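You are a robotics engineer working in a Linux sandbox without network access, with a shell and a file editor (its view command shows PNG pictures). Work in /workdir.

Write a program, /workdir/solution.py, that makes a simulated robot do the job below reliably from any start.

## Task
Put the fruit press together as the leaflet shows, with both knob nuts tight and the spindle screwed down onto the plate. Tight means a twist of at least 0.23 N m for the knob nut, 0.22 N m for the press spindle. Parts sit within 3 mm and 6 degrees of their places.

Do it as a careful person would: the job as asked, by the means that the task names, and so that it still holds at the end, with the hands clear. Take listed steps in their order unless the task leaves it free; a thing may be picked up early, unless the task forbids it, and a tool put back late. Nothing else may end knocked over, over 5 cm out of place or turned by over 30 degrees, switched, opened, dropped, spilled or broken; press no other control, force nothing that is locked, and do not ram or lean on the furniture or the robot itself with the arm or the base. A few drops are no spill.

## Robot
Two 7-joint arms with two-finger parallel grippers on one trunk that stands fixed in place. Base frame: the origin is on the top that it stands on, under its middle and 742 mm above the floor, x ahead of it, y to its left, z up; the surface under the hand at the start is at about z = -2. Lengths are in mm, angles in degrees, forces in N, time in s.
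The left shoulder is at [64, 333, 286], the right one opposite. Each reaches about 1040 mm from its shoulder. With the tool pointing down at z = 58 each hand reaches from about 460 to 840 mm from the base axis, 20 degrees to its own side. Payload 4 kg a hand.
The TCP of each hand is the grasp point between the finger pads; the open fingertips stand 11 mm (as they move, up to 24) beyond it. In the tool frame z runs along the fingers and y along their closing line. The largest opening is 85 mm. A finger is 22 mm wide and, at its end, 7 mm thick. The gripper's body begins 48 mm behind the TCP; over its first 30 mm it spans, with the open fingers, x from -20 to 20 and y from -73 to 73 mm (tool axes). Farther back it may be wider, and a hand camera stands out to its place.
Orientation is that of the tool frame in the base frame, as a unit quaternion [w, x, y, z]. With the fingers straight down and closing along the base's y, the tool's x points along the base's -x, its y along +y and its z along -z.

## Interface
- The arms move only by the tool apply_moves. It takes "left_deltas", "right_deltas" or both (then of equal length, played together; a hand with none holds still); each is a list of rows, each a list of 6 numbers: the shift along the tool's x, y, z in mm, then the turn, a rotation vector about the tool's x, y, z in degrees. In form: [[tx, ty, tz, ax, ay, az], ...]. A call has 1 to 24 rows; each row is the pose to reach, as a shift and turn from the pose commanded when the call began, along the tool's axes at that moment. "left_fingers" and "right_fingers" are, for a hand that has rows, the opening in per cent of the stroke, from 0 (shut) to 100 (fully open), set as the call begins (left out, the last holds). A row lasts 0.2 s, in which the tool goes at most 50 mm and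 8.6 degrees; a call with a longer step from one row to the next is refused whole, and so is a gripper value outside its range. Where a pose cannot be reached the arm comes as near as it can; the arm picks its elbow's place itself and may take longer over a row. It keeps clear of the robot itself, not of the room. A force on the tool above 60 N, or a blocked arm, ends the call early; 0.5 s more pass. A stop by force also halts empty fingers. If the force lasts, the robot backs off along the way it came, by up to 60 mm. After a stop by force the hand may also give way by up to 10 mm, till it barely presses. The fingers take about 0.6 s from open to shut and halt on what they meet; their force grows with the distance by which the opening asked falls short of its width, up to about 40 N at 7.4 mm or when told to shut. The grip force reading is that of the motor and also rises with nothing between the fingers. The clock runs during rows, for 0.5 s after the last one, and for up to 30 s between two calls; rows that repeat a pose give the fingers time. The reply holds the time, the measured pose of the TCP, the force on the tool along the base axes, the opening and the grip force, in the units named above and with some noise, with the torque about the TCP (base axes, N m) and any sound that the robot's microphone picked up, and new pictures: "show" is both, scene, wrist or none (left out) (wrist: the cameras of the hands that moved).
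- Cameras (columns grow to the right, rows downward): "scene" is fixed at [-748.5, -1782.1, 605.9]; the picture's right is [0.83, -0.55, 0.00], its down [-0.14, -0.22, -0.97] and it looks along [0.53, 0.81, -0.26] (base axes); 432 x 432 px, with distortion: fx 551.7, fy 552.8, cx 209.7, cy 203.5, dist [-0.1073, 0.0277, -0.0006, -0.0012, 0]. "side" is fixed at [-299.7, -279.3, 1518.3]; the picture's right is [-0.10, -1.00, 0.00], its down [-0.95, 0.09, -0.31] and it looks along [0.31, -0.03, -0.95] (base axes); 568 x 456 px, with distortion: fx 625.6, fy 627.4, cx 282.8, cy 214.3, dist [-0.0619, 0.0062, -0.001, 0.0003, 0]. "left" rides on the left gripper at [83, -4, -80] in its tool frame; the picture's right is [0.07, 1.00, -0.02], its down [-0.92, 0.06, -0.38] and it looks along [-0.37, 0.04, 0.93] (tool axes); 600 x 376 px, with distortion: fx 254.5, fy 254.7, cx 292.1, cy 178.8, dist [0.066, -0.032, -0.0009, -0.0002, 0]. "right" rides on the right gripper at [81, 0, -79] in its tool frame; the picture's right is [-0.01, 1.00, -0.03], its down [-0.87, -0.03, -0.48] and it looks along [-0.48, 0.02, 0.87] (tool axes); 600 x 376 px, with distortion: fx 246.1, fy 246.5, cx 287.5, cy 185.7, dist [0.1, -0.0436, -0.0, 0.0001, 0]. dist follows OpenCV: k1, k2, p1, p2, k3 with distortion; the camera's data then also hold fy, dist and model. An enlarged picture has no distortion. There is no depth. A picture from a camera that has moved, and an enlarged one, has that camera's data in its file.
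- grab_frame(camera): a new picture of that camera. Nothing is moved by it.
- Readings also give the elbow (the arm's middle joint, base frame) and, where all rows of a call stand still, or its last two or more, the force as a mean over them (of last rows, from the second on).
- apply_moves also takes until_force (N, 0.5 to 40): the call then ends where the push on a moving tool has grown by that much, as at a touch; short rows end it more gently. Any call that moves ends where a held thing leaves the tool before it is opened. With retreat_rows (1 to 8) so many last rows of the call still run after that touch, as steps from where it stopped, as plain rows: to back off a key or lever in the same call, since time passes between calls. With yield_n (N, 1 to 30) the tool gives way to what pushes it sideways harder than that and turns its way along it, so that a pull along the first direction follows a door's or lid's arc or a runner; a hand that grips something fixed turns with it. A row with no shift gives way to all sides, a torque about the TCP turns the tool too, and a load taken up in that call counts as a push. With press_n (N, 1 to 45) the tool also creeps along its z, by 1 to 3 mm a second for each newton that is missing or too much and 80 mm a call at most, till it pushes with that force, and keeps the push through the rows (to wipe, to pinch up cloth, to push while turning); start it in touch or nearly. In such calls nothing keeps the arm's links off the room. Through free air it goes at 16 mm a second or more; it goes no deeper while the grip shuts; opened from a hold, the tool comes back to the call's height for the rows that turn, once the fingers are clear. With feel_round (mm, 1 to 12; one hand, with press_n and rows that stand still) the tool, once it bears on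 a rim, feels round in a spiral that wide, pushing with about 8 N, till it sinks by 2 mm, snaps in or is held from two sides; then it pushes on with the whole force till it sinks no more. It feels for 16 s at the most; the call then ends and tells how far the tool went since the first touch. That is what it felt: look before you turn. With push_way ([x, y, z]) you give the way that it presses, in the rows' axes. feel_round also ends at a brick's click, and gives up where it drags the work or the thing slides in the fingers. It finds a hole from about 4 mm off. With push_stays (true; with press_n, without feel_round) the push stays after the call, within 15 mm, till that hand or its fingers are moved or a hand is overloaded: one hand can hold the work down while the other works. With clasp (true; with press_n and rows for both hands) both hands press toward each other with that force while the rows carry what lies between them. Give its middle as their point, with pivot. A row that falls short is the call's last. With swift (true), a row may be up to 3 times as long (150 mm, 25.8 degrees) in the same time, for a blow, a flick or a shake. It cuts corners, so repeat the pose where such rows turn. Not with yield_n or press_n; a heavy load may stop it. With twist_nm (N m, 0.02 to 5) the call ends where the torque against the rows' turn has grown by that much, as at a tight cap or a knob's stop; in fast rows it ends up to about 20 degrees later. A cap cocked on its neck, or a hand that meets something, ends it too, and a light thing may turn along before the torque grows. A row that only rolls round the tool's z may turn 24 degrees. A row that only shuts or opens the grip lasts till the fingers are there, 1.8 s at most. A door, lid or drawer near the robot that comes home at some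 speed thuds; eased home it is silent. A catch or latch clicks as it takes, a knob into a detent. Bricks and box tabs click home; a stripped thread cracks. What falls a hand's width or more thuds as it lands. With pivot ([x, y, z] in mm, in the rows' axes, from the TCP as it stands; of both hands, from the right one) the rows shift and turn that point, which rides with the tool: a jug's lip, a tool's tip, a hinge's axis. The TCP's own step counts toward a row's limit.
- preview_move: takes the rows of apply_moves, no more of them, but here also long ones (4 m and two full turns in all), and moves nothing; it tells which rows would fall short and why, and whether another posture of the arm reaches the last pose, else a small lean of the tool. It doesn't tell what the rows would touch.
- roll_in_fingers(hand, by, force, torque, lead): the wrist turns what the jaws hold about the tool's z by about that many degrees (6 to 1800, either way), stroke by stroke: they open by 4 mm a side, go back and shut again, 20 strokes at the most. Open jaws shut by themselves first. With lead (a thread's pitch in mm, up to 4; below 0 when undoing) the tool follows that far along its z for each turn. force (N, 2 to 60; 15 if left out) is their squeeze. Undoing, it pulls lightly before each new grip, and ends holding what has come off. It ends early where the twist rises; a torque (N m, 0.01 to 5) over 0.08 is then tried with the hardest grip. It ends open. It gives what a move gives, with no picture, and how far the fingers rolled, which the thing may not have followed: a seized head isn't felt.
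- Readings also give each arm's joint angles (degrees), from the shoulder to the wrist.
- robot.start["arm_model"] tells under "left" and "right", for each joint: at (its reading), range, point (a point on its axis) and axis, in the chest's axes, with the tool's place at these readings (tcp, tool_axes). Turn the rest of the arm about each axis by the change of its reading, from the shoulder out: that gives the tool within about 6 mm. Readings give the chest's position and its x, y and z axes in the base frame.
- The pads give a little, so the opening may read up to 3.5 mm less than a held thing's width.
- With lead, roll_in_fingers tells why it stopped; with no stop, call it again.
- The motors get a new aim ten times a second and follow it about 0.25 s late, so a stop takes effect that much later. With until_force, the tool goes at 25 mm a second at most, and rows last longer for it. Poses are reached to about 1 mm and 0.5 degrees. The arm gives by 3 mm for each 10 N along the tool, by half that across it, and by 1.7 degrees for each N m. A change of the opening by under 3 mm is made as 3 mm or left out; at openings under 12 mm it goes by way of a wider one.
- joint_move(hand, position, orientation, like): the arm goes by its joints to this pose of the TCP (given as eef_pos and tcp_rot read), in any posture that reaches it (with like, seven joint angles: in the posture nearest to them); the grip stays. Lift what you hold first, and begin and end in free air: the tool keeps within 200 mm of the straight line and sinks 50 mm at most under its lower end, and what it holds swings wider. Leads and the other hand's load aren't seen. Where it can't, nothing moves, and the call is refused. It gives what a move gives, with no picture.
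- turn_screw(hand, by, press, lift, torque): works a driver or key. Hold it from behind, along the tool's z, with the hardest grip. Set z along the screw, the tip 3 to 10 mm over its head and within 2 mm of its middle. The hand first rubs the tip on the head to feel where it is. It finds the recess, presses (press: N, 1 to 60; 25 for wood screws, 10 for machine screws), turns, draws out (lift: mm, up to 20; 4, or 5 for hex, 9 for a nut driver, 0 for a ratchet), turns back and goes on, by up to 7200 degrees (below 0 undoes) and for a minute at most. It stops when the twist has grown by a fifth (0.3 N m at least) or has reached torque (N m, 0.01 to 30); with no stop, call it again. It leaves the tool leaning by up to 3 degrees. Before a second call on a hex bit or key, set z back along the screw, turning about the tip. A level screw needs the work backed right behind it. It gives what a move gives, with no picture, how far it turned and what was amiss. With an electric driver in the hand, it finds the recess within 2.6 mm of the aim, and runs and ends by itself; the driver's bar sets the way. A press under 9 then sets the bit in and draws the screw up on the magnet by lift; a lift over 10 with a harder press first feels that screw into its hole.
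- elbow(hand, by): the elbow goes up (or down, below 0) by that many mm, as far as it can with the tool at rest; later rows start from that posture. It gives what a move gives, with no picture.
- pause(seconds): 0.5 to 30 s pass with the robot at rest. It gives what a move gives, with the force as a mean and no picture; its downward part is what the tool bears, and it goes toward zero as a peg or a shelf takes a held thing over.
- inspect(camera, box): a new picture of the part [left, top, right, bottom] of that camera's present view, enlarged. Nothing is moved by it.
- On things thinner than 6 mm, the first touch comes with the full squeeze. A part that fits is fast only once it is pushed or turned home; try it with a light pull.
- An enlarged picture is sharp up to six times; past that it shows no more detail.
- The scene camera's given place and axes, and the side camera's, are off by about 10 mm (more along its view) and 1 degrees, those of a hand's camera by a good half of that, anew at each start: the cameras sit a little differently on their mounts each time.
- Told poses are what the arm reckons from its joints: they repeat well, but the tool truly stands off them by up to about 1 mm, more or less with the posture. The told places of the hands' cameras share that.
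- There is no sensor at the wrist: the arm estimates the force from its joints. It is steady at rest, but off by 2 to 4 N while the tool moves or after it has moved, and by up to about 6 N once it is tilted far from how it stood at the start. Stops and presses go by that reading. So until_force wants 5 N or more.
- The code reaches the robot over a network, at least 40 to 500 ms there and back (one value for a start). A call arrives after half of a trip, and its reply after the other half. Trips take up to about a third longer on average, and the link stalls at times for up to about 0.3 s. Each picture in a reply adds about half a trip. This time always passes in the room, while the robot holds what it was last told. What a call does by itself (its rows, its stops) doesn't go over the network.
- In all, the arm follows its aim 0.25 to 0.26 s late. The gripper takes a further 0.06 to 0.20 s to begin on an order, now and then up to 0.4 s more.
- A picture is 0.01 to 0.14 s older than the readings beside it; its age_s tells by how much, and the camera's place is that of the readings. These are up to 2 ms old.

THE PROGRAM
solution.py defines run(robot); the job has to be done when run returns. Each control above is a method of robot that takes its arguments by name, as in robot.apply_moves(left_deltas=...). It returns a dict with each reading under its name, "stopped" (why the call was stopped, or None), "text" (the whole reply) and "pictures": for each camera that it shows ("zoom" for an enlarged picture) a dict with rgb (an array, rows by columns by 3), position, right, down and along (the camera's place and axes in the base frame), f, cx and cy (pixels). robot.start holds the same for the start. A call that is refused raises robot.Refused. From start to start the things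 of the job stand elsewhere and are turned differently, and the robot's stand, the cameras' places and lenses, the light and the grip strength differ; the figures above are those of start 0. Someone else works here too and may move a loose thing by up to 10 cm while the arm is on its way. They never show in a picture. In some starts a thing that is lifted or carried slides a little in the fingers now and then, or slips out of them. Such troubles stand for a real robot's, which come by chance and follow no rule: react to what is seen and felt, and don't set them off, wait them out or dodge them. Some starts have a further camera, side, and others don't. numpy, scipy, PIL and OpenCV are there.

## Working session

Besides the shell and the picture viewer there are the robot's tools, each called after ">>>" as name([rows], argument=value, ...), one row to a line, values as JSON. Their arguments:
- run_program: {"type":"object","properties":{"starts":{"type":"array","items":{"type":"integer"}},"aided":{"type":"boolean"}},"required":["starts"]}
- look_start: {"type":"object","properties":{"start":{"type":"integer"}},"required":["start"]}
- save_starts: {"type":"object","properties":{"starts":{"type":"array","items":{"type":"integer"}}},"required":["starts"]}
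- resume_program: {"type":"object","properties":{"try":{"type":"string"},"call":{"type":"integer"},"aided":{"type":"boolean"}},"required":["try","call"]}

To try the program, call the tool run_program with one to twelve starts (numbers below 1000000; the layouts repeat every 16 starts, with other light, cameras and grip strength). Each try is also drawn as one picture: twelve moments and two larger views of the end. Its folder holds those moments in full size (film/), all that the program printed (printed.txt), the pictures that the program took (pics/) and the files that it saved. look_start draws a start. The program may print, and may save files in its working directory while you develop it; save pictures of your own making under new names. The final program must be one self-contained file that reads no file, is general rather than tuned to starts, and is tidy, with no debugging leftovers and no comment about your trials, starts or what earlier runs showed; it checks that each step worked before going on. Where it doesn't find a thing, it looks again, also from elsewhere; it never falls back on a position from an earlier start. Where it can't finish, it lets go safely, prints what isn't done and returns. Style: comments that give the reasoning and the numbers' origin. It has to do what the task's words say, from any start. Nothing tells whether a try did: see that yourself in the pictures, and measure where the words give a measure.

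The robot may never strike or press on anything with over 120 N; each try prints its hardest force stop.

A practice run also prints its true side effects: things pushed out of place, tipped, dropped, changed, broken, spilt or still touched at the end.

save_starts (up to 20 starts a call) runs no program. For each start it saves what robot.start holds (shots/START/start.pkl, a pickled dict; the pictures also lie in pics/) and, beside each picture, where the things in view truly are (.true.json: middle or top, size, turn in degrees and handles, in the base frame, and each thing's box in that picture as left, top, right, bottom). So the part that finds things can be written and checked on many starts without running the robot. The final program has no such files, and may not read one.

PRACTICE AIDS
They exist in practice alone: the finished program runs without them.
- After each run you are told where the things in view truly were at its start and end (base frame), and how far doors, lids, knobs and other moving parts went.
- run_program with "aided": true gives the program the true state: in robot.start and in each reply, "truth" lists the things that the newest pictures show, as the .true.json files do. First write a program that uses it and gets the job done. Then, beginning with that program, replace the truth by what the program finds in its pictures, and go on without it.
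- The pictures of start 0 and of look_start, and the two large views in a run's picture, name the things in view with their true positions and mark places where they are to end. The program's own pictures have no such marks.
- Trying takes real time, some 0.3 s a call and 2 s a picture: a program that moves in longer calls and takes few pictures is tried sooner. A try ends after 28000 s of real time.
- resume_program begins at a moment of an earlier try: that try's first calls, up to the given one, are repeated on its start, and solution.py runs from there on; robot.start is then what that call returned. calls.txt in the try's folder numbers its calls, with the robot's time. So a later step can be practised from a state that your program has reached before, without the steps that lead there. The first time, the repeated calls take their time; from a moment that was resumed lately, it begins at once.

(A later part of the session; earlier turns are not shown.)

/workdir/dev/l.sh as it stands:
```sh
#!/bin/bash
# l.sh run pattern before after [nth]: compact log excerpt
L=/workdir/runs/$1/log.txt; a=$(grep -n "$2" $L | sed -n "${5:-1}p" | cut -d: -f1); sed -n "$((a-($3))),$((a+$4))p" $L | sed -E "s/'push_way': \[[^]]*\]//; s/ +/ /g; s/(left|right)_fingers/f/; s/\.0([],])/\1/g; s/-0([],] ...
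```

>>> run_program(starts=[34,37,39,40,45], aided=true)

```text
start 34: the program ran to its end; ended at 1698 s after 840 calls; force stops 0; side effects: none; picture: runs/074_start34/film.png
truly, at the start (base frame, mm): stave ring middle [361.0, 482.0, 10.0], turned -93.0 degrees; stave middle [199.0, 136.0, 59.0], turned 47.0 degrees; stave middle [166.0, 101.0, 59.0], turned 47.0 degrees; stave middle [133.0, 66.0, 59.0], turned 50.0 degrees; stave middle [100.0, 31.0, 59.0], turned 42.0 degrees; stave middle [242.0, 95.0, 59.0], turned -133.0 degrees; stave middle [209.0, 60.0, 59.0], turned -133.0 degrees; stave middle [176.0, 25.0, 59.0], turned -133.0 degrees; stave middle [144.0, -10.0, 59.0], turned -133.0 degrees; iron hoop middle [334.0, -195.0, 9.0], turned -114.0 degrees; pressing plate middle [521.0, 636.0, 48.0], turned -102.0 degrees; cross beam middle [194.0, 442.0, 14.0], turned -97.0 degrees; knob nut middle [238.0, 705.0, 8.0], turned -90.0 degrees; knob nut middle [430.0, 670.0, 8.0], turned -83.0 degrees; press spindle middle [498.0, -45.0, 51.0], turned 33.0 degrees; spindle block middle [498.0, -45.0, 19.0], turned -115.0 degrees
truly, at the end (base frame, mm): stave ring middle [397.0, 213.0, 35.0], turned -99.0 degrees; stave middle [395.0, 266.0, 85.0], turned -9.0 degrees; stave middle [355.0, 257.0, 85.0], turned 36.0 degrees; stave middle [344.0, 183.0, 85.0], turned 126.0 degrees; stave middle [334.0, 222.0, 85.0], turned 81.0 degrees; stave middle [417.0, 172.0, 85.0], turned -144.0 degrees; stave middle [429.0, 245.0, 85.0], turned -54.0 degrees; stave middle [439.0, 206.0, 85.0], turned -99.0 degrees; stave middle [378.0, 162.0, 85.0], turned 172.0 degrees; iron hoop middle [386.0, 214.0, 121.0], turned -22.0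 degrees; pressing plate middle [386.0, 214.0, 95.0], turned 71.0 degrees; cross beam middle [386.0, 215.0, 175.0], turned 81.0 degrees; knob nut middle [370.0, 117.0, 191.0], turned -161.0 degrees; knob nut middle [430.0, 670.0, 8.0], turned -83.0 degrees; press spindle middle [498.0, -45.0, 51.0], turned 33.0 degrees; spindle block middle [498.0, -45.0, 19.0], turned -115.0 degrees
Trouble with k plate: it found no way there; nothing moved
knocked pressing plate [([450.0, 476.0, 26.0], 109)]
knocked cross beam [([471.0, 385.0, 14.0], 0)]
knocked knob nut [([458.0, 420.0, 14.0], 90), ([430.0, 670.0, 8.0], 0)]

start 37: the program ran to its end; ended at 1369 s after 666 calls; force stops 0; side effects: none; picture: runs/074_start37/film.png
truly, at the start (base frame, mm): stave ring middle [270.0, -593.0, 3.0], turned -67.0 degrees; stave middle [182.0, -312.0, 52.0], turned 97.0 degrees; stave middle [188.0, -359.0, 52.0], turned 99.0 degrees; stave middle [194.0, -407.0, 52.0], turned 97.0 degrees; stave middle [200.0, -455.0, 52.0], turned 97.0 degrees; stave middle [242.0, -304.0, 52.0], turned -83.0 degrees; stave middle [248.0, -352.0, 52.0], turned -83.0 degrees; stave middle [254.0, -400.0, 52.0], turned -83.0 degrees; stave middle [260.0, -447.0, 52.0], turned -83.0 degrees; iron hoop middle [329.0, 95.0, 2.0], turned -63.0 degrees; pressing plate middle [504.0, -349.0, 41.0], turned -81.0 degrees; cross beam middle [149.0, 52.0, 7.0], turned -65.0 degrees; knob nut middle [146.0, 295.0, 0.0], turned -95.0 degrees; knob nut middle [226.0, 196.0, 0.0], turned -85.0 degrees; press spindle middle [300.0, 255.0, 43.0], turned -97.0 degrees; leaflet middle [573.0, -3.0, 129.0], turned -72.0 degrees
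truly, at the end (base frame, mm): stave ring middle [382.0, -119.0, 28.0], turned -78.0 degrees; stave middle [343.0, -166.0, 78.0], turned 146.0 degrees; stave middle [382.0, -172.0, 78.0], turned -167.0 degrees; stave middle [424.0, -111.0, 78.0], turned -78.0 degrees; stave middle [361.0, -70.0, 78.0], turned 12.0 degrees; stave middle [416.0, -150.0, 78.0], turned -123.0 degrees; stave middle [321.0, -132.0, 78.0], turned 102.0 degrees; stave middle [401.0, -78.0, 78.0], turned -33.0 degrees; stave middle [328.0, -93.0, 78.0], turned 57.0 degrees; iron hoop middle [373.0, -121.0, 114.0], turned -71.0 degrees; pressing plate middle [451.0, -338.0, 41.0], turned -39.0 degrees; cross beam middle [149.0, 52.0, 7.0], turned -65.0 degrees; knob nut middle [146.0, 295.0, 0.0], turned -95.0 degrees; knob nut middle [226.0, 196.0, 0.0], turned -85.0 degrees; press spindle middle [300.0, 255.0, 43.0], turned -97.0 degrees; stave rack middle [221.0, -379.0, 2.0], turned -83.0 degrees
Trouble with the stave ring: the stave ring has to be looked for
knocked pressing plate [([233.0, -49.0, 19.0], 109)]
Trouble with the plate: the left hand has no clear way
Trouble with the plate: the left hand has no clear way
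Trouble with the plate: the left hand has no clear way
Not done the plate
Trouble with k beam: the left hand has no clear way
Trouble with k beam: the left hand has no clear way
Trouble with k beam: the left hand has no clear way
Not done k beam
Trouble with the beam: the left hand has no clear way
Trouble with the beam: the left hand has no clear way
Trouble with the beam: the left hand has no clear way
Not done the beam
Trouble with k nut: the left hand has no clear way
Trouble with k nut: the left hand has no clear way
Trouble with k nut: the left hand has no clear way
Not done k nut
Trouble with knob nut 1: the left hand has no clear way
Trouble with knob nut 1: the left hand has no clear way
Trouble with knob nut 1: the left hand has no clear way
Not done knob nut 1

start 39: the program ran to its end; ended at 1855 s after 1033 calls; force stops 0; side effects: none; picture: runs/074_start39/film.png
truly, at the start (base frame, mm): stave ring middle [352.0, 54.0, 9.0], turned -104.0 degrees; stave middle [177.0, -310.0, 58.0], turned 141.0 degrees; stave middle [214.0, -340.0, 58.0], turned 141.0 degrees; stave middle [250.0, -370.0, 58.0], turned 141.0 degrees; stave middle [287.0, -400.0, 58.0], turned 141.0 degrees; stave middle [214.0, -264.0, 58.0], turned -39.0 degrees; stave middle [251.0, -294.0, 58.0], turned -39.0 degrees; stave middle [288.0, -324.0, 58.0], turned -39.0 degrees; stave middle [325.0, -354.0, 58.0], turned -39.0 degrees; iron hoop middle [323.0, -559.0, 9.0], turned -64.0 degrees; pressing plate middle [318.0, 266.0, 47.0], turned -96.0 degrees; cross beam middle [126.0, -34.0, 13.0], turned -69.0 degrees; knob nut middle [136.0, 201.0, 7.0], turned -50.0 degrees; knob nut middle [188.0, 212.0, 7.0], turned -121.0 degrees; press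 spindle middle [441.0, -430.0, 49.0], turned -33.0 degrees; leaflet middle [632.0, -96.0, 136.0], turned -79.0 degrees
truly, at the end (base frame, mm): stave ring middle [395.0, -156.0, 34.0], turned -80.0 degrees; stave middle [394.0, -210.0, 83.0], turned -170.0 degrees; stave middle [436.0, -149.0, 83.0], turned -80.0 degrees; stave middle [333.0, -167.0, 83.0], turned 100.0 degrees; stave middle [428.0, -188.0, 83.0], turned -124.0 degrees; stave middle [375.0, -106.0, 83.0], turned 11.0 degrees; stave middle [355.0, -200.0, 83.0], turned 144.0 degrees; stave middle [414.0, -115.0, 83.0], turned -35.0 degrees; stave middle [342.0, -127.0, 84.0], turned 54.0 degrees; iron hoop middle [385.0, -158.0, 119.0], turned 5.0 degrees; pressing plate middle [385.0, -157.0, 93.0], turned -10.0 degrees; cross beam middle [385.0, -157.0, 173.0], turned -80.0 degrees; knob nut middle [136.0, 201.0, 7.0], turned -50.0 degrees; knob nut middle [401.0, -254.0, 189.0], turned -17.0 degrees; press spindle middle [441.0, -430.0, 49.0], turned -33.0 degrees; spindle block middle [441.0, -430.0, 18.0], turned -113.0 degrees
Trouble with stave 8: the stave has to be looked for
Trouble with k plate: the pressing plate slipped out of the fingers
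knocked pressing plate [([305.0, 60.0, 25.0], 109)]
knocked cross beam [([190.0, 48.0, 13.0], 0)]
knocked knob nut [([136.0, 201.0, 7.0], 0), ([202.0, 70.0, 13.0], 90)]

start 40: the program ran to its end; ended at 1884 s after 954 calls; force stops 0; side effects: none; picture: runs/074_start40/film.png
truly, at the start (base frame, mm): stave ring middle [322.0, 58.0, 3.0], turned -86.0 degrees; stave middle [230.0, -349.0, 51.0], turned 84.0 degrees; stave middle [225.0, -395.0, 51.0], turned 84.0 degrees; stave middle [221.0, -441.0, 51.0], turned 80.0 degrees; stave middle [216.0, -487.0, 51.0], turned 84.0 degrees; stave middle [288.0, -355.0, 51.0], turned -96.0 degrees; stave middle [283.0, -401.0, 51.0], turned -96.0 degrees; stave middle [278.0, -447.0, 51.0], turned -96.0 degrees; stave middle [274.0, -493.0, 51.0], turned -96.0 degrees; iron hoop middle [414.0, -638.0, 3.0], turned -47.0 degrees; pressing plate middle [336.0, 247.0, 40.0], turned -30.0 degrees; cross beam middle [108.0, 28.0, 7.0], turned -80.0 degrees; knob nut middle [214.0, 224.0, 1.0], turned -53.0 degrees; knob nut middle [301.0, 355.0, 1.0], turned -95.0 degrees; press spindle middle [409.0, -445.0, 42.0], turned 148.0 degrees; leaflet middle [613.0, -226.0, 126.0], turned -97.0 degrees
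truly, at the end (base frame, mm): stave ring middle [366.0, -160.0, 27.0], turned -82.0 degrees; stave middle [362.0, -212.0, 76.0], turned -172.0 degrees; stave middle [407.0, -155.0, 76.0], turned -83.0 degrees; stave middle [325.0, -202.0, 76.0], turned 143.0 degrees; stave middle [306.0, -169.0, 76.0], turned 98.0 degrees; stave middle [396.0, -192.0, 76.0], turned -127.0 degrees; stave middle [387.0, -121.0, 76.0], turned -37.0 degrees; stave middle [315.0, -130.0, 76.0], turned 52.0 degrees; stave middle [349.0, -111.0, 76.0], turned 7.0 degrees; iron hoop middle [355.0, -161.0, 110.0], turned 20.0 degrees; pressing plate middle [356.0, -160.0, 85.0], turned 48.0 degrees; cross beam middle [356.0, -160.0, 162.0], turned -82.0 degrees; knob nut middle [214.0, 224.0, 1.0], turned -53.0 degrees; knob nut middle [368.0, -254.0, 178.0], turned -134.0 degrees; press spindle middle [409.0, -445.0, 42.0], turned 148.0 degrees; leaflet middle [613.0, -226.0, 126.0], turned -97.0 degrees
knocked pressing plate [([330.0, -634.0, 19.0], 109)]
Trouble with the plate: it found no way there; nothing moved
knocked cross beam [([281.0, 9.0, 7.0], 0)]
knocked knob nut [([214.0, 224.0, 1.0], 0), ([387.0, -577.0, 7.0], 90)]
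Trouble with knob nut 1: it found no way there; nothing moved

start 45: the program ran to its end; ended at 1653 s after 876 calls; force stops 0; side effects: none; picture: runs/074_start45/film.png
truly, at the start (base frame, mm): stave ring middle [611.0, 359.0, 8.0], turned -158.0 degrees; stave middle [150.0, 300.0, 57.0], turned 70.0 degrees; stave middle [134.0, 256.0, 57.0], turned 70.0 degrees; stave middle [119.0, 211.0, 57.0], turned 70.0 degrees; stave middle [103.0, 167.0, 57.0], turned 73.0 degrees; stave middle [206.0, 280.0, 57.0], turned -110.0 degrees; stave middle [190.0, 236.0, 57.0], turned -110.0 degrees; stave middle [174.0, 191.0, 57.0], turned -110.0 degrees; stave middle [158.0, 147.0, 57.0], turned -110.0 degrees; iron hoop middle [116.0, -191.0, 8.0], turned -171.0 degrees; pressing plate middle [679.0, 495.0, 46.0], turned -103.0 degrees; cross beam middle [405.0, 526.0, 12.0], turned -143.0 degrees; knob nut middle [590.0, 575.0, 6.0], turned -139.0 degrees; knob nut middle [581.0, 687.0, 6.0], turned -178.0 degrees; press spindle middle [314.0, 67.0, 48.0], turned -64.0 degrees; spindle block middle [314.0, 67.0, 17.0], turned -166.0 degrees
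truly, at the end (base frame, mm): stave ring middle [430.0, 192.0, 33.0], turned -130.0 degrees; stave middle [389.0, 159.0, 82.0], turned 140.0 degrees; stave middle [456.0, 238.0, 82.0], turned -39.0 degrees; stave middle [461.0, 165.0, 83.0], turned -131.0 degrees; stave middle [247.0, -122.0, 5.0], turned -95.0 degrees; stave middle [418.0, 250.0, 82.0], turned 6.0 degrees; stave middle [427.0, 146.0, 82.0], turned -175.0 degrees; stave middle [382.0, 232.0, 82.0], turned 49.0 degrees; stave middle [474.0, 203.0, 82.0], turned -86.0 degrees; iron hoop middle [422.0, 198.0, 118.0], turned -90.0 degrees; pressing plate middle [181.0, -96.0, 24.0], turned -66.0 degrees; cross beam middle [422.0, 199.0, 171.0], turned -131.0 degrees; knob nut middle [359.0, 125.0, 187.0], turned 62.0 degrees; knob nut middle [581.0, 687.0, 6.0], turned -178.0 degrees; press spindle middle [314.0, 67.0, 48.0], turned -64.0 degrees; spindle block middle [314.0, 67.0, 17.0], turned -166.0 degrees
Trouble with stave 2: the left hand did not arrive (out of reach)
Trouble with stave 8: the stave has to be looked for
Trouble with stave 8: no grip would stand the stave up
Trouble with stave 8: no grip would stand the stave up
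Not done stave 8
knocked pressing plate [([181.0, -96.0, 24.0], 109)]
Trouble with the plate: the left hand did not arrive (stopped in row 8 (left hand): the force on the tool changed by as much as was asked; the commanded pose now lies on the row's line, as far along as the tool got)
Trouble with the plate: the left hand did not arrive (stopped in row 9 (left hand): the force on the tool changed by as much as was asked; the commanded pose now lies on the row's line, as far along as the tool got)
Trouble with the plate: the left hand did not arrive (stopped in row 8 (left hand): the force on the tool changed by as much as was asked; the commanded pose now lies on the row's line, as far along as the tool got)
Not done the plate
knocked cross beam [([471.0, 368.0, 12.0], 0)]
knocked knob nut [([455.0, 464.0, 12.0], 90), ([581.0, 687.0, 6.0], 0)]
```

```bash
cd /workdir; dev/l.sh 074_start37 "no clear way" 7 4 | cut -c1-170; echo; for n in 1 2; do dev/l.sh 074_start40 "REFUSED" 3 0 $n | cut -c1-170; done; dev/l.sh 074_start34 "REFUSED" 3 0 | cut -c1-170; echo; grep -h "P spot" runs/074*/log.txt | sed 's/^\[[^]]*\] P spot //' | awk '$NF>0.35' | sort | tr '\n' ';'
```

```text
[642] fit 199 pressing plate HELD 0.87 138 x [ 0.06 -0.19 -0.03 0.06 -0.05 -0.09] at [ 507.64 -334.5 53.78] yaw -0.5 lean 79.0 TRUE-fit [19.9,-0.5,-3.2] tilt 31
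[643] l (6,[-0.2,-0.4,0.1,0,0,0]) -> [481.9,-334.2,88] F [-2.7,3,0.3] Tz -0.88 op 24.4 43.8 
[644] l (4,[-8.5,0,3.5,0,0,0]) {until_force: 12} -> [482.4,-334.6,82.5] F [-3.7,3.5,5.9] Tz -0.74 op 24.4 44.0 
[645] fit 200 pressing plate HELD 0.87 138 x [ 0.02 -0.03 -0.03 0.02 -0.07 -0.02] at [ 508.45 -334.24 48.28] yaw -0.6 lean 79.3 TRUE-fit [19.2,-0.7,-2.5] tilt 31
[646] l (4,[0,0,0,0,0,0]) {f: 48.2} -> [482.5,-334.6,82.5] F [-3,2.6,1.3] Tz -0.75 op 41.2 0.1 
[647] l (7,[0,0,-25,0,0,0]) -> [458.8,-333.8,88] F [-1.1,2.4,-1.5] Tz -0.78 op 41.2 0.1 
[648] l (7,[64.7,-0.2,-26.6,0,0,0]) -> [458.7,-334.1,158.1] F [-0.9,3,-1.3] Tz -0.82 op 41.2 0.0 
[648] P Trouble with the plate: the left hand has no clear way
[649] l (4,[0,0,0,0,0,0]) {f: 57.9} -> [458.7,-334.1,157.8] F [-0.8,3,-1.3] Tz -0.83 op 49.1 0.1 
[650] l (13,[64.7,-0.2,-26.6,0,0,0]) -> [458.4,-334.2,228.2] F [-0.8,3.6,-1.8] Tz -0.99 op 49.1 0.0 
[650] P Trouble with the plate: the left hand has no clear way
[651] l (4,[0,0,0,0,0,0]) {f: 67.2} -> [458.4,-334.2,227.8] F [-0.8,3.6,-1.5] Tz -0.98 op 57.1 0.0 

[539] fit 173 pressing plate HELD 0.44 157 x [ 0.35 0.42 -0.19 -0.01 0.09 0.04] at [ 329.78 -634.97 45.57] yaw -112.7 lean 0.2 (27 guesses) TRUE-fit [0.1,0.8,-20.2] tilt 
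[540] fit 174 pressing plate HELD 0.42 157 x [ 4.31 0.44 -1.36 -0.01 -0.66 0.1 ] at [ 329.81 -634.76 44.73] yaw -112.7 lean 0.6 (165 guesses) TRUE-fit [0.3,1.2,-19.3] til
[541] r (8,[0,0,-206.5,0,0,0]) -> [319.5,-658.1,285] F [-0.6,0.3,-1.2] Tz 0.11 op 23.5 54.8 
[541] REFUSED joint_move it found no way there; nothing moved
[769] fit 240 knob nut HELD 0.78 99 x [ 0. -0.14 0.02 -0. -0.05 -0. ] at [ 387.17 -577.65 47.41] yaw -153.4 lean 0.1 TRUE-fit [-0.2,0.6,6.3] tilt 90
[770] fit 241 knob nut HELD 0.82 99 x [ 0.62 -0.09 -0.11 -0. -0.12 -0.01] at [ 390.21 -576.19 47.27] yaw -153.4 lean 0.2 (27 guesses) TRUE-fit [-3.2,-0.8,6.4] tilt 90
[771] r (5,[-88.4,0,-74.2,0,0,0]) -> [376.9,-582.8,189.7] F [1.5,1.3,-1.1] Tz -0.09 op 29.3 54.8 
[771] REFUSED joint_move it found no way there; nothing moved
[457] fit 153 pressing plate HELD 0.73 124 x [-0.11 0.18 -0.09 -0.07 0.57 -0.01] at [520.15 634.85 53.49] yaw -0.0 lean 0.6 TRUE-fit [0.7,0.7,0.3] tilt 0
[458] fit 154 pressing plate HELD 0.77 124 x [-0.53 0.24 -0.57 -0.1 0.5 -0.01] at [519.98 634.58 53.01] yaw -0.0 lean 0.5 (27 guesses) TRUE-fit [0.9,1,0.7] tilt 0
[459] l (5,[0,0,-115.6,0,0,0]) -> [520.9,635.6,270.9] F [-1.9,-0.3,-2.2] Tz 0.02 op 24.8 77.7 
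[459] REFUSED joint_move it found no way there; nothing moved

cross beam 0 0.6 0.9;cross beam 0 0.6 0.92;cross beam 0 0.61 0.89;cross beam 0 0.67 0.89;pressing plate 0 0.51 0.82;pressing plate 0 0.54 0.83;pressing plate 0 0.59 0.77;pressing plate 0 0.59 0.92;pressing plate 109 0.31 0.72;pressing plate 109 0.33 0.7;pressing plate 109 0.36 0.69;pressing plate 109 0.37 0.78;pressing plate 109 0.39 0.66;pressing plate 109 0.4 0.74;pressing plate 109 0.41 0.7;pressing plate 109 0.42 0.65;stave -90 0.29 0.6;stave -90 0.29 0.85;stave -90 0.32 0.91;stave -90 0.51 0.44;stave -90 0.52 0.51;stave -90 0.54 0.7;stave -90 0.55 0.45;stave -90 0.56 0.43;stave -90 0.59 0.84;stave 0 0.32 0.39;stave 90 0.29 0.56;stave 90 0.29 0.82;stave 90 0.31 0.85;stave 90 0.4 0.88;stave 90 0.44 0.42;stave 90 0.51 0.74;stave 90 0.53 0.79;stave 90 0.54 0.86;stave 90 0.57 0.66;stave 90 0.57 0.76;stave 90 0.58 0.53;stave ring 0 0.63 0.98;
```

```bash
cd /workdir && dev/l.sh 074_start39 "stave has to be" 4 8 | cut -c1-190; echo; dev/l.sh 074_start45 "stave has to be" 4 9 | cut -c1-190; echo; dev/l.sh 074_start45 "P Trouble with the plate" 7 0 | cut -c1-190
```

```text
[289] r (13,[-53.6,0,147.3,0,0,0]) {f: 56.8} -> [231,128.8,94.4] F [0.1,-1.2,1.4] Tz 0.34 op 48.4 0.0 
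[290] fit 94 stave 0.85 174 x [ 0.24 -0.39 0.15 0. 0. 0.29] at [240.45 112.31 -2.64] yaw 119.3 lean 0.0 TRUE-fit [2,-4,-48.4] tilt 90
[291] r (8,[-11.1,-0.3,29.8,0.1,0,-0.3]) {until_force: 12} -> [231,129.5,62.7] F [0.4,-0.7,1.5] Tz 0.12 op 48.4 0.1 
[292] fit 95 stave 0.00 173 x [ 0. -0.75 -0.01 0. 0. 0.23] at [241.1 112.68 -2.65] yaw 119.5 lean 0.0 TRUE-fit [-14.6,-58.3,-48.4] tilt 90
[292] P Trouble with stave 8: the stave has to be looked for
[293] r (4,[0,0,0,0,0,0]) {f: 66.4} -> [231,129.5,62.8] F [0.4,-0.6,1.5] Tz 0.11 op 56.4 0.1 
[294] r (13,[23.9,0,-65.8,0,0,0]) -> [230.9,129.7,133.4] F [-0.7,-1.5,1.7] Tz 0.03 op 56.4 0.1 
[295] r (3,[20.1,0,-55.1,0,0,0]) -> [230.9,129.4,192] F [1.5,0.2,1.9] Tz -0.01 op 56.4 0.0 
[296] joint r -> [242.9,126.6,271.8] F [-0.2,-1.8,0.3] Tz 0.06 op 56.4 0.1 
[297] r (2,[0,0,0,0,0,0]) {f: 100.0} -> [241.7,126.9,271.9] F [-0.1,-1.9,0.3] Tz 0.04 op 85.2 0.1 
[299] fit 96 stave 0.79 232 x [-0.29 1.33 -0.55 0. 0. -0.98] at [225.16 57.07 -2.94] yaw 115.0 lean 0.0 TRUE-fit [1.1,-2.8,-48.1] tilt 90
[299] P spot stave 90 0.53 0.79
[300] fit 97 stave 0.51 207 x [ 2.07 -2.61 0.09 0. 0. -0.3 ] at [224.78 54.91 -2.3 ] yaw -64.3 lean 0.0 TRUE-fit [-1.1,4.8,-48.8] tilt 90

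[326] r (8,[61.9,0,73.8,0,0,0]) {f: 56.6} -> [199.9,-69.7,94.7] F [0.9,0.8,2.5] Tz 0.07 op 48.3 0.0 
[327] fit 97 stave 0.68 201 x [ 0.35 -1.03 -0.78 0. 0. 0.09] at [176.35 -71.03 -3.3 ] yaw 0.2 lean 0.0 TRUE-fit [-3.4,0,-47.4] tilt 90
[328] r (8,[21.3,1,24.9,-0.1,0,-0.1]) {until_force: 12} -> [199.5,-70.9,62.5] F [1.8,0.4,1.7] Tz 0.13 op 48.3 0.0 
[329] fit 98 stave 0.05 201 x [-0.59 0.29 0.23 0. 0. 0.37] at [175.76 -70.74 -3.07] yaw 0.6 lean 0.0 TRUE-fit [67.2,-42.3,-47.6] tilt 90
[329] P Trouble with stave 8: the stave has to be looked for
[330] r (4,[0,0,0,0,0,0]) {f: 66.2} -> [199.5,-70.9,62.6] F [1.6,0.3,1.6] Tz 0.11 op 56.3 0.0 
[331] r (13,[-45,0,-53.6,0,0,0]) -> [199.7,-70.9,132] F [1.5,0.8,-2.3] Tz 0.04 op 56.3 0.1 
[332] r (5,[-76.6,0,-91.2,0,0,0]) -> [199.4,-70.8,252] F [0.6,0.2,-1.6] Tz 0.1 op 56.3 0.1 
[333] joint r -> [548.3,206,251] F [0.9,0.3,-2.1] Tz -0.09 op 56.3 0.1 
[334] r (3,[-8,0,13.8,0,0,0]) {f: 100.0} -> [547.9,205,235.7] F [1.4,-0.3,1.3] Tz 0.09 op 85.1 0.0 
[336] fit 99 stave 0.17 205 x [ 0.54 -0.12 0.01 0. 0. -4.76] at [556.04 219.06 -2.51] yaw -40.8 lean 0.0 TRUE-fit [-84.3,-14.1,28.8] tilt 0
[336] P spot stave 0 0.36 0.17
[337] fit 100 stave 0.09 205 x [ 0.22 -1.86 -0.01 0. 0. -5.02] at [534.76 193.84 -2.53] yaw -41.0 lean 0.0 TRUE-fit [-63,11.1,28.9] tilt 0
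[337] P spot stave 0 0.32 0.09

[614] l (4,[0,0,0,0,0,0]) {f: 47.7} -> [112.5,-118.4,267.8] F [0.5,2.2,0] Tz -0.03 op 40.8 0.0 
[615] joint l -> [214,-79.3,191.6] F [-1,2.6,-0.2] Tz 0.5 op 40.8 0.0 
[616] l (8,[-74.3,0,62.4,0,0,0]) {f: 47.7} -> [213.5,-78.6,94.1] F [0.2,1.5,-1.1] Tz 0.2 op 40.8 0.0 
[617] fit 195 pressing plate 0.62 263 x [-0.27 -0.43 -0.83 0. 0. -0.21] at [181.49 -96.08 -4.12] yaw 26.6 lean 0.0 TRUE-fit [-0.5,0.1,-20.5] tilt 109
[618] l (8,[-25,-0.6,21.3,-0.2,0,0.1]) {until_force: 12} -> [213.6,-80.4,61.1] F [-0.3,2.8,-0.3] Tz 0.32 op 40.8 0.1 
[619] fit 196 pressing plate 0.75 260 x [-0.23 0.03 -0.67 0. 0. -0.12] at [181.27 -96.16 -4.79] yaw 26.5 lean 0.0 TRUE-fit [-0.3,0.2,-19.8] tilt 109
[620] l (9,[-29.5,0,25,-0.1,0,0.1]) {until_force: 12} -> [213,-80.8,34.3] F [0.7,0.5,0.4] Tz 0.16 op 40.8 0.6 stopped in row 8 (left hand): the force on the tool changed 
[620] P Trouble with the plate: the left hand did not arrive (stopped in row 8 (left hand): the force on the tool changed by as much as was asked; the commanded pose now 
```

```bash
cd /workdir && wc -l src/*.py && cat mk.sh && cat ed.py && cat dev/tail.py && cat dev/knock.py
```

```text
    92 src/10_geometry.py
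    81 src/20_view.py
   146 src/30_edges.py
    81 src/40_search.py
    57 src/50_hand.py
   403 src/60_things.py
   237 src/70_arm.py
   396 src/80_bench.py
   645 src/90_job.py
  2138 total
#!/bin/bash
# mk.sh [experiment.py] : dev build ; mk.sh final : clean build
cd /workdir
if [ "$1" = final ]; then cat src/*.py > solution.py; else cat src/*.py dev/tail.py $1 > solution.py; fi
python3 -m py_compile solution.py
def sub(f,a,b,n=1):
    f='/workdir/src/'+[x for x in __import__('os').listdir('/workdir/src') if x.startswith(str(f))][0] if isinstance(f,int) else f
    s=open(f).read();assert s.count(a)>=1,('missing',a);assert n!=1 or s.count(a)==1,('many',a);open(f,'w').write(s.replace(a,b))
def between(f,a,b,new):
    f='/workdir/src/'+[x for x in __import__('os').listdir('/workdir/src') if x.startswith(str(f))][0] if isinstance(f,int) else f
    s=open(f).read();assert s.count(a)==1,(s.count(a),a);i=s.index(a);j=s.index(b,i+len(a)) if b else len(s);open(f,'w').write(s[:i]+new+s[j:])
# ---- dev harness
import pickle,time,os,traceback
np.set_printoptions(suppress=True,precision=2,linewidth=200)
_LOG=open('log.txt','w');_N=[0];_CL=[0,0]
def log(*a):print(f'[{_CL[1]} {_CL[0]:.0f}s]',*a,file=_LOG,flush=True)
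_print=print
def print(*a,**k):
    if 'file' in k:return _print(*a,**k)
    log('P',*a)
    if VERBOSE or str(a[0]).startswith(('Trouble','Not done','The press','END','left')):_print(*a,**k)
VERBOSE=False
class _Robot:
    def __init__(s,r):s.r=r;s.start=r.start;s.Refused=r.Refused
    def __getstate__(s):return {}
    def __setstate__(s,d):pass
    def __getattr__(s,n):
        if n.startswith('__'):raise AttributeError(n)
        def f(**k):
            try:r=getattr(s.r,n)(**k)
            except s.Refused as e:log('  REFUSED',n,e);raise
            _CL[0]=r.get('clock',_CL[0]);_CL[1]+=1
            if r.get('truth'):_TR[:]=r['truth']
            h=k.get('hand') or ('left' if 'left_deltas' in k else 'right')
            if n not in('inspect','grab_frame','preview_move'):
                rows=k.get(h+'_deltas');o={a:(round(b,1) if isinstance(b,float) else b) for a,b in k.items() if a not in('left_deltas','right_deltas','hand','position','orientation','like')}
                t=[l for l in r['text'].split('\n') if l and not l.startswith(('left_','right_','chest','clock','left joints','right joints'))]
                log('   ',n[:5],h[0],(len(rows),np.round(rows[-1],1).tolist()) if rows else '',o or '','->',r[h+'_eef_pos'],'F',r[h+'_ft_force'],'Tz',r[h+'_torque'][2],'op',r[h+'_opening'],r[h+'_grip_force'],'q3',r[h+'_joint angles'][2],'q7',r[h+'_joint angles'][6],r['stopped'] or '',t or '')
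            return r
        return f
_TR=[];_LAST={}
_settle=settle
def settle(trace,views,*a,**k):
    x,sup=_settle(trace,views,*a,**k);w=weakest(views[0],trace(x,views[0]),sup[0])
    if w<_LAST.get('w',0):return x,sup
    _LAST.update(w=w,x=x,sup=sup[0],o=trace(x,views[0]),v=views[0],all=[(v,trace(x,v),u) for v,u in zip(views,sup)]);return x,sup
_MID={'stave':(3.2,0,59),'stave ring':(11,0,11.5),'iron hoop':(0,0,11.1),'pressing plate':(0,0,51.5),'cross beam':(0,0,16),'knob nut':(0,0,9),'press spindle':(0,0,48)}
def _err(thing,pose):
    T=[t for t in _TR if t['name']==thing.name]
    if not T or thing.name not in _MID:return ''
    m=pose(thing.scale*np.array(_MID[thing.name]));t=min(T,key=lambda t:np.linalg.norm(t['centre']-m));return f"TRUE-fit {(t['centre']-m).round(1).tolist()} tilt {t['tilt']}"
_measure=Bench.measure
def _m(self,arm,thing,spread,reach,frame=None,*a,**k):
    if k.get("views"):return _measure(self,arm,thing,spread,reach,frame,*a,**k)
    _LAST.clear();p0=thing.pose;pose,seen=_measure(self,arm,thing,spread,reach,frame,*a,**k);_N[0]+=1
    for i,(v,o,su) in enumerate(_LAST.get('all',[])):
        _N[0]+=i>0;im=v.rgb[:,:,::-1].copy()
        for p,u in zip(v.project(o[:,:3]),su):
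            if abs(p).max()<5000:cv2.circle(im,tuple(np.round(p*16).astype(int).tolist()),16,(0,255,0) if u>0 else (0,0,255),-1,cv2.LINE_AA,4)
        cv2.putText(im,f'{_N[0]} {seen:.2f}',(5,22),0,0.7,(0,255,255),2);cv2.imwrite(f'f{_N[0]:03d}.jpg',im)
        rgb=v.rgb;v.rgb=cv2.imencode('.jpg',rgb[:,:,::-1],[1,97,cv2.IMWRITE_JPEG_SAMPLING_FACTOR,cv2.IMWRITE_JPEG_SAMPLING_FACTOR_444])[1]
        with open('fits.pkl','ab') as f:_dump(dict(n=_N[0],view=v,things=self.things,thing=thing,opening=arm.opening,spread=spread,reach=reach,frame=frame,held=arm.load is thing,pose=pose,seen=seen,truth=list(_TR)),f)
        v.rgb=rgb
    log('  fit',_N[0],thing.name,'HELD' if arm.load is thing else '',f'{seen:.2f}',len(_LAST.get('o',[])),'x',_LAST.get('x'),'at',pose.p,f'yaw {pose.yaw:.1f} lean {pose.lean:.1f}',f'({len(a[0])} guesses)' if a and len(a[0])>1 else '',_err(thing,pose))
    return pose,seen
Bench.measure=_m
class _P(pickle.Pickler):
    def persistent_id(s,o):
        if isinstance(o,type) and globals().get(o.__name__) is o and o.__module__==Pose.__module__:return o.__name__
        if isinstance(o,_Robot):return '_R'
        if isinstance(o,Chart):return '_NONE'
class _U(pickle.Unpickler):
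    def persistent_load(s,n):return globals()[n]
_NONE=None
def _dump(o,f):_P(f).dump(o)
def checkpoint(job,name):
    log('CHECKPOINT',name,_CL[1])
    with open(f'ck_{name}.pkl','wb') as f:_dump(job,f)
def restore(path):
    job=_U(open(path,'rb')).load()
    for a in job.arms:a.read(_R.start)
    for t in job.things:t.__dict__.setdefault('fallen',None)
    return job
_take=Job.take
def _t(self,thing,plan,*a,**k):
    g=plan.grip.pose;log('TAKE',thing.name,thing.pose.p,plan.arm.name,f'cost {plan.cost:.1f} grip',g.p,f'yaw {g.yaw:.0f} tilt {np.degrees(np.arcsin(g.R[2,0])):.0f}');return _take(self,thing,plan,*a,**k)
Job.take=_t
_pin=Bench.pinpoint
def _p(self,thing,stance):
    _LAST.clear();r=_pin(self,thing,stance);S=[]
    for v,o,u in _LAST.get('all',[]):
        _N[0]+=1;im=v.rgb[:,:,::-1].copy();S.append(weakest(v,o,u))
        for p,w in zip(v.project(o[:,:3]),u):
            if abs(p).max()<5000:cv2.circle(im,tuple(np.round(p*16).astype(int).tolist()),16,(0,255,0) if w>0 else (0,0,255),-1,cv2.LINE_AA,4)
        cv2.putText(im,f'{_N[0]} {S[-1]:.2f}',(5,22),0,0.7,(0,255,255),2);cv2.imwrite(f'f{_N[0]:03d}.jpg',im)
        rgb=v.rgb;v.rgb=cv2.imencode('.jpg',rgb[:,:,::-1],[1,97,cv2.IMWRITE_JPEG_SAMPLING_FACTOR,cv2.IMWRITE_JPEG_SAMPLING_FACTOR_444])[1]
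        with open('fits.pkl','ab') as f:_dump(dict(n=_N[0],view=v,things=self.things,thing=thing,opening=85,pin=True,held=False,pose=thing.pose,seen=S[-1],truth=list(_TR)),f)
        v.rgb=rgb
    log('  pin',_N[0],thing.name,np.array(S),'x',_LAST.get('x'),'at',thing.pose.p);return r
Bench.pinpoint=_p
_work=Job.work
def _w(self,name,step,tries=4):
    _JOB[:]=[self]
    checkpoint(self,name.split(' ',1)[1].replace(' ','') if name.startswith('the') else name.replace(' ',''));log('STEP',name);return _work(self,name,step,tries)
Job.work=_w
def finish(job,first,last=99,tries=2):
    steps=job.steps()[first:last]
    while steps and job.work(*steps[0],tries):del steps[0]
    print('left',[n for n,_ in steps])
_JOB=[]
def verdict(job):
    T={}
    for cam in ('scene',job.arms[0].name):
        for t in _R.grab_frame(camera=cam)['truth']:T[t['name'],tuple(t['centre'])]=t
    if not hasattr(job,'studs'):return
    s=job.scale;P=job.press.pose;o=[];W={}
    N={'stave ring':[(11,0,37.5)],'iron hoop':[(0,0,127.1)],'pressing plate':[(0,0,100.5)],'cross beam':[(0,0,184)],'knob nut':[(0,y,201) for y in(-103,103)],'press spindle':[(0,0,200)],'stave':[55.25*heading(a)+90*UP for a in range(0,360,45)]}
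    for t in T.values():
        if t['name'] in N:
            d=min((P.inverse()(t['centre'])-s*np.array(n) for n in N[t['name']]),key=np.linalg.norm);W.setdefault(t['name'],[]).append((np.linalg.norm(d),t['tilt']));log('end',t['name'],d,t['tilt'])
    print('END',' '.join(f"{k.split()[-1]}{len(v) if len(N[k])>1 else ''}:{max(a for a,_ in v):.1f}/{max(b for _,b in v)}" for k,v in W.items()))
_run=run
def run(robot):
    global _R
    _R=_Robot(robot);t=time.time()
    try:(globals().get('main') or _run)(_R)
    except Exception:log(traceback.format_exc());_print(traceback.format_exc()[-250:])
    if _TR and _JOB:verdict(_JOB[0])
    log('real',round(time.time()-t),'cpu',round(time.process_time()),'MB',__import__('resource').getrusage(0).ru_maxrss//1024)
def knock(job,thing,roll,up):
    if getattr(thing,'knocked',0):return
    job.arrived(thing,Pose((9999,0,0)))
    for place in job.stopovers(Fallen(thing,90)) if thing is not job.beam else job.stopovers(thing):
        place=place._replace(pose=(place.pose@thing.rolled(roll)).raised(up))
        plan=job.choose(thing,place)
        if plan:break
    else:
        _print('no knock plan',thing.name);return
    job.take(thing,plan);arm=plan.arm
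    job.travel(arm,plan.goal.raised(25)@arm.hold.inverse());arm.go(arm.aim.raised(-25),6)
    job.release(arm,plan.grip.opening,30);thing.lost=thing.knocked=True
    arm.follow([arm.aim]*10)
    _print('knocked',thing.name,[(t['centre'],t['tilt']) for t in job.robot.grab_frame(camera=arm.name)['truth'] if t['name']==thing.name])
def drop_stave(job,n):
    if getattr(job,'dropped',0):return
    job.sort_staves(n);t=job.staves[n];job.arrived(t,Pose((9999,0,0)));plan=job.choose(t,job.slot(job.SLOTS[n]));job.take(t,plan)
    if int(job.press.pose.p[0])%2:plan.arm.hold=plan.arm.hold@Pose(R=turn(y=25))
    job.lay_down(plan.arm);job.dropped=1
def main(robot):
    job=Job(robot);S=job.steps()
    S[13:13]=[('k nut',lambda:knock(job,job.nuts[0],80,6))]
    S[12:12]=[('k beam',lambda:knock(job,job.beam,66,22))]
    S[11:11]=[('k plate',lambda:knock(job,job.plate,72,4))]
    S[5:5]=[('k stave',lambda:drop_stave(job,3))]
    for s in S:
        if not job.work(*s,3):_print('Not done',s[0]);job.work('b',job.back_off,1)
        if s[0]=='knob nut 1':break
    _JOB[:]=[]
```

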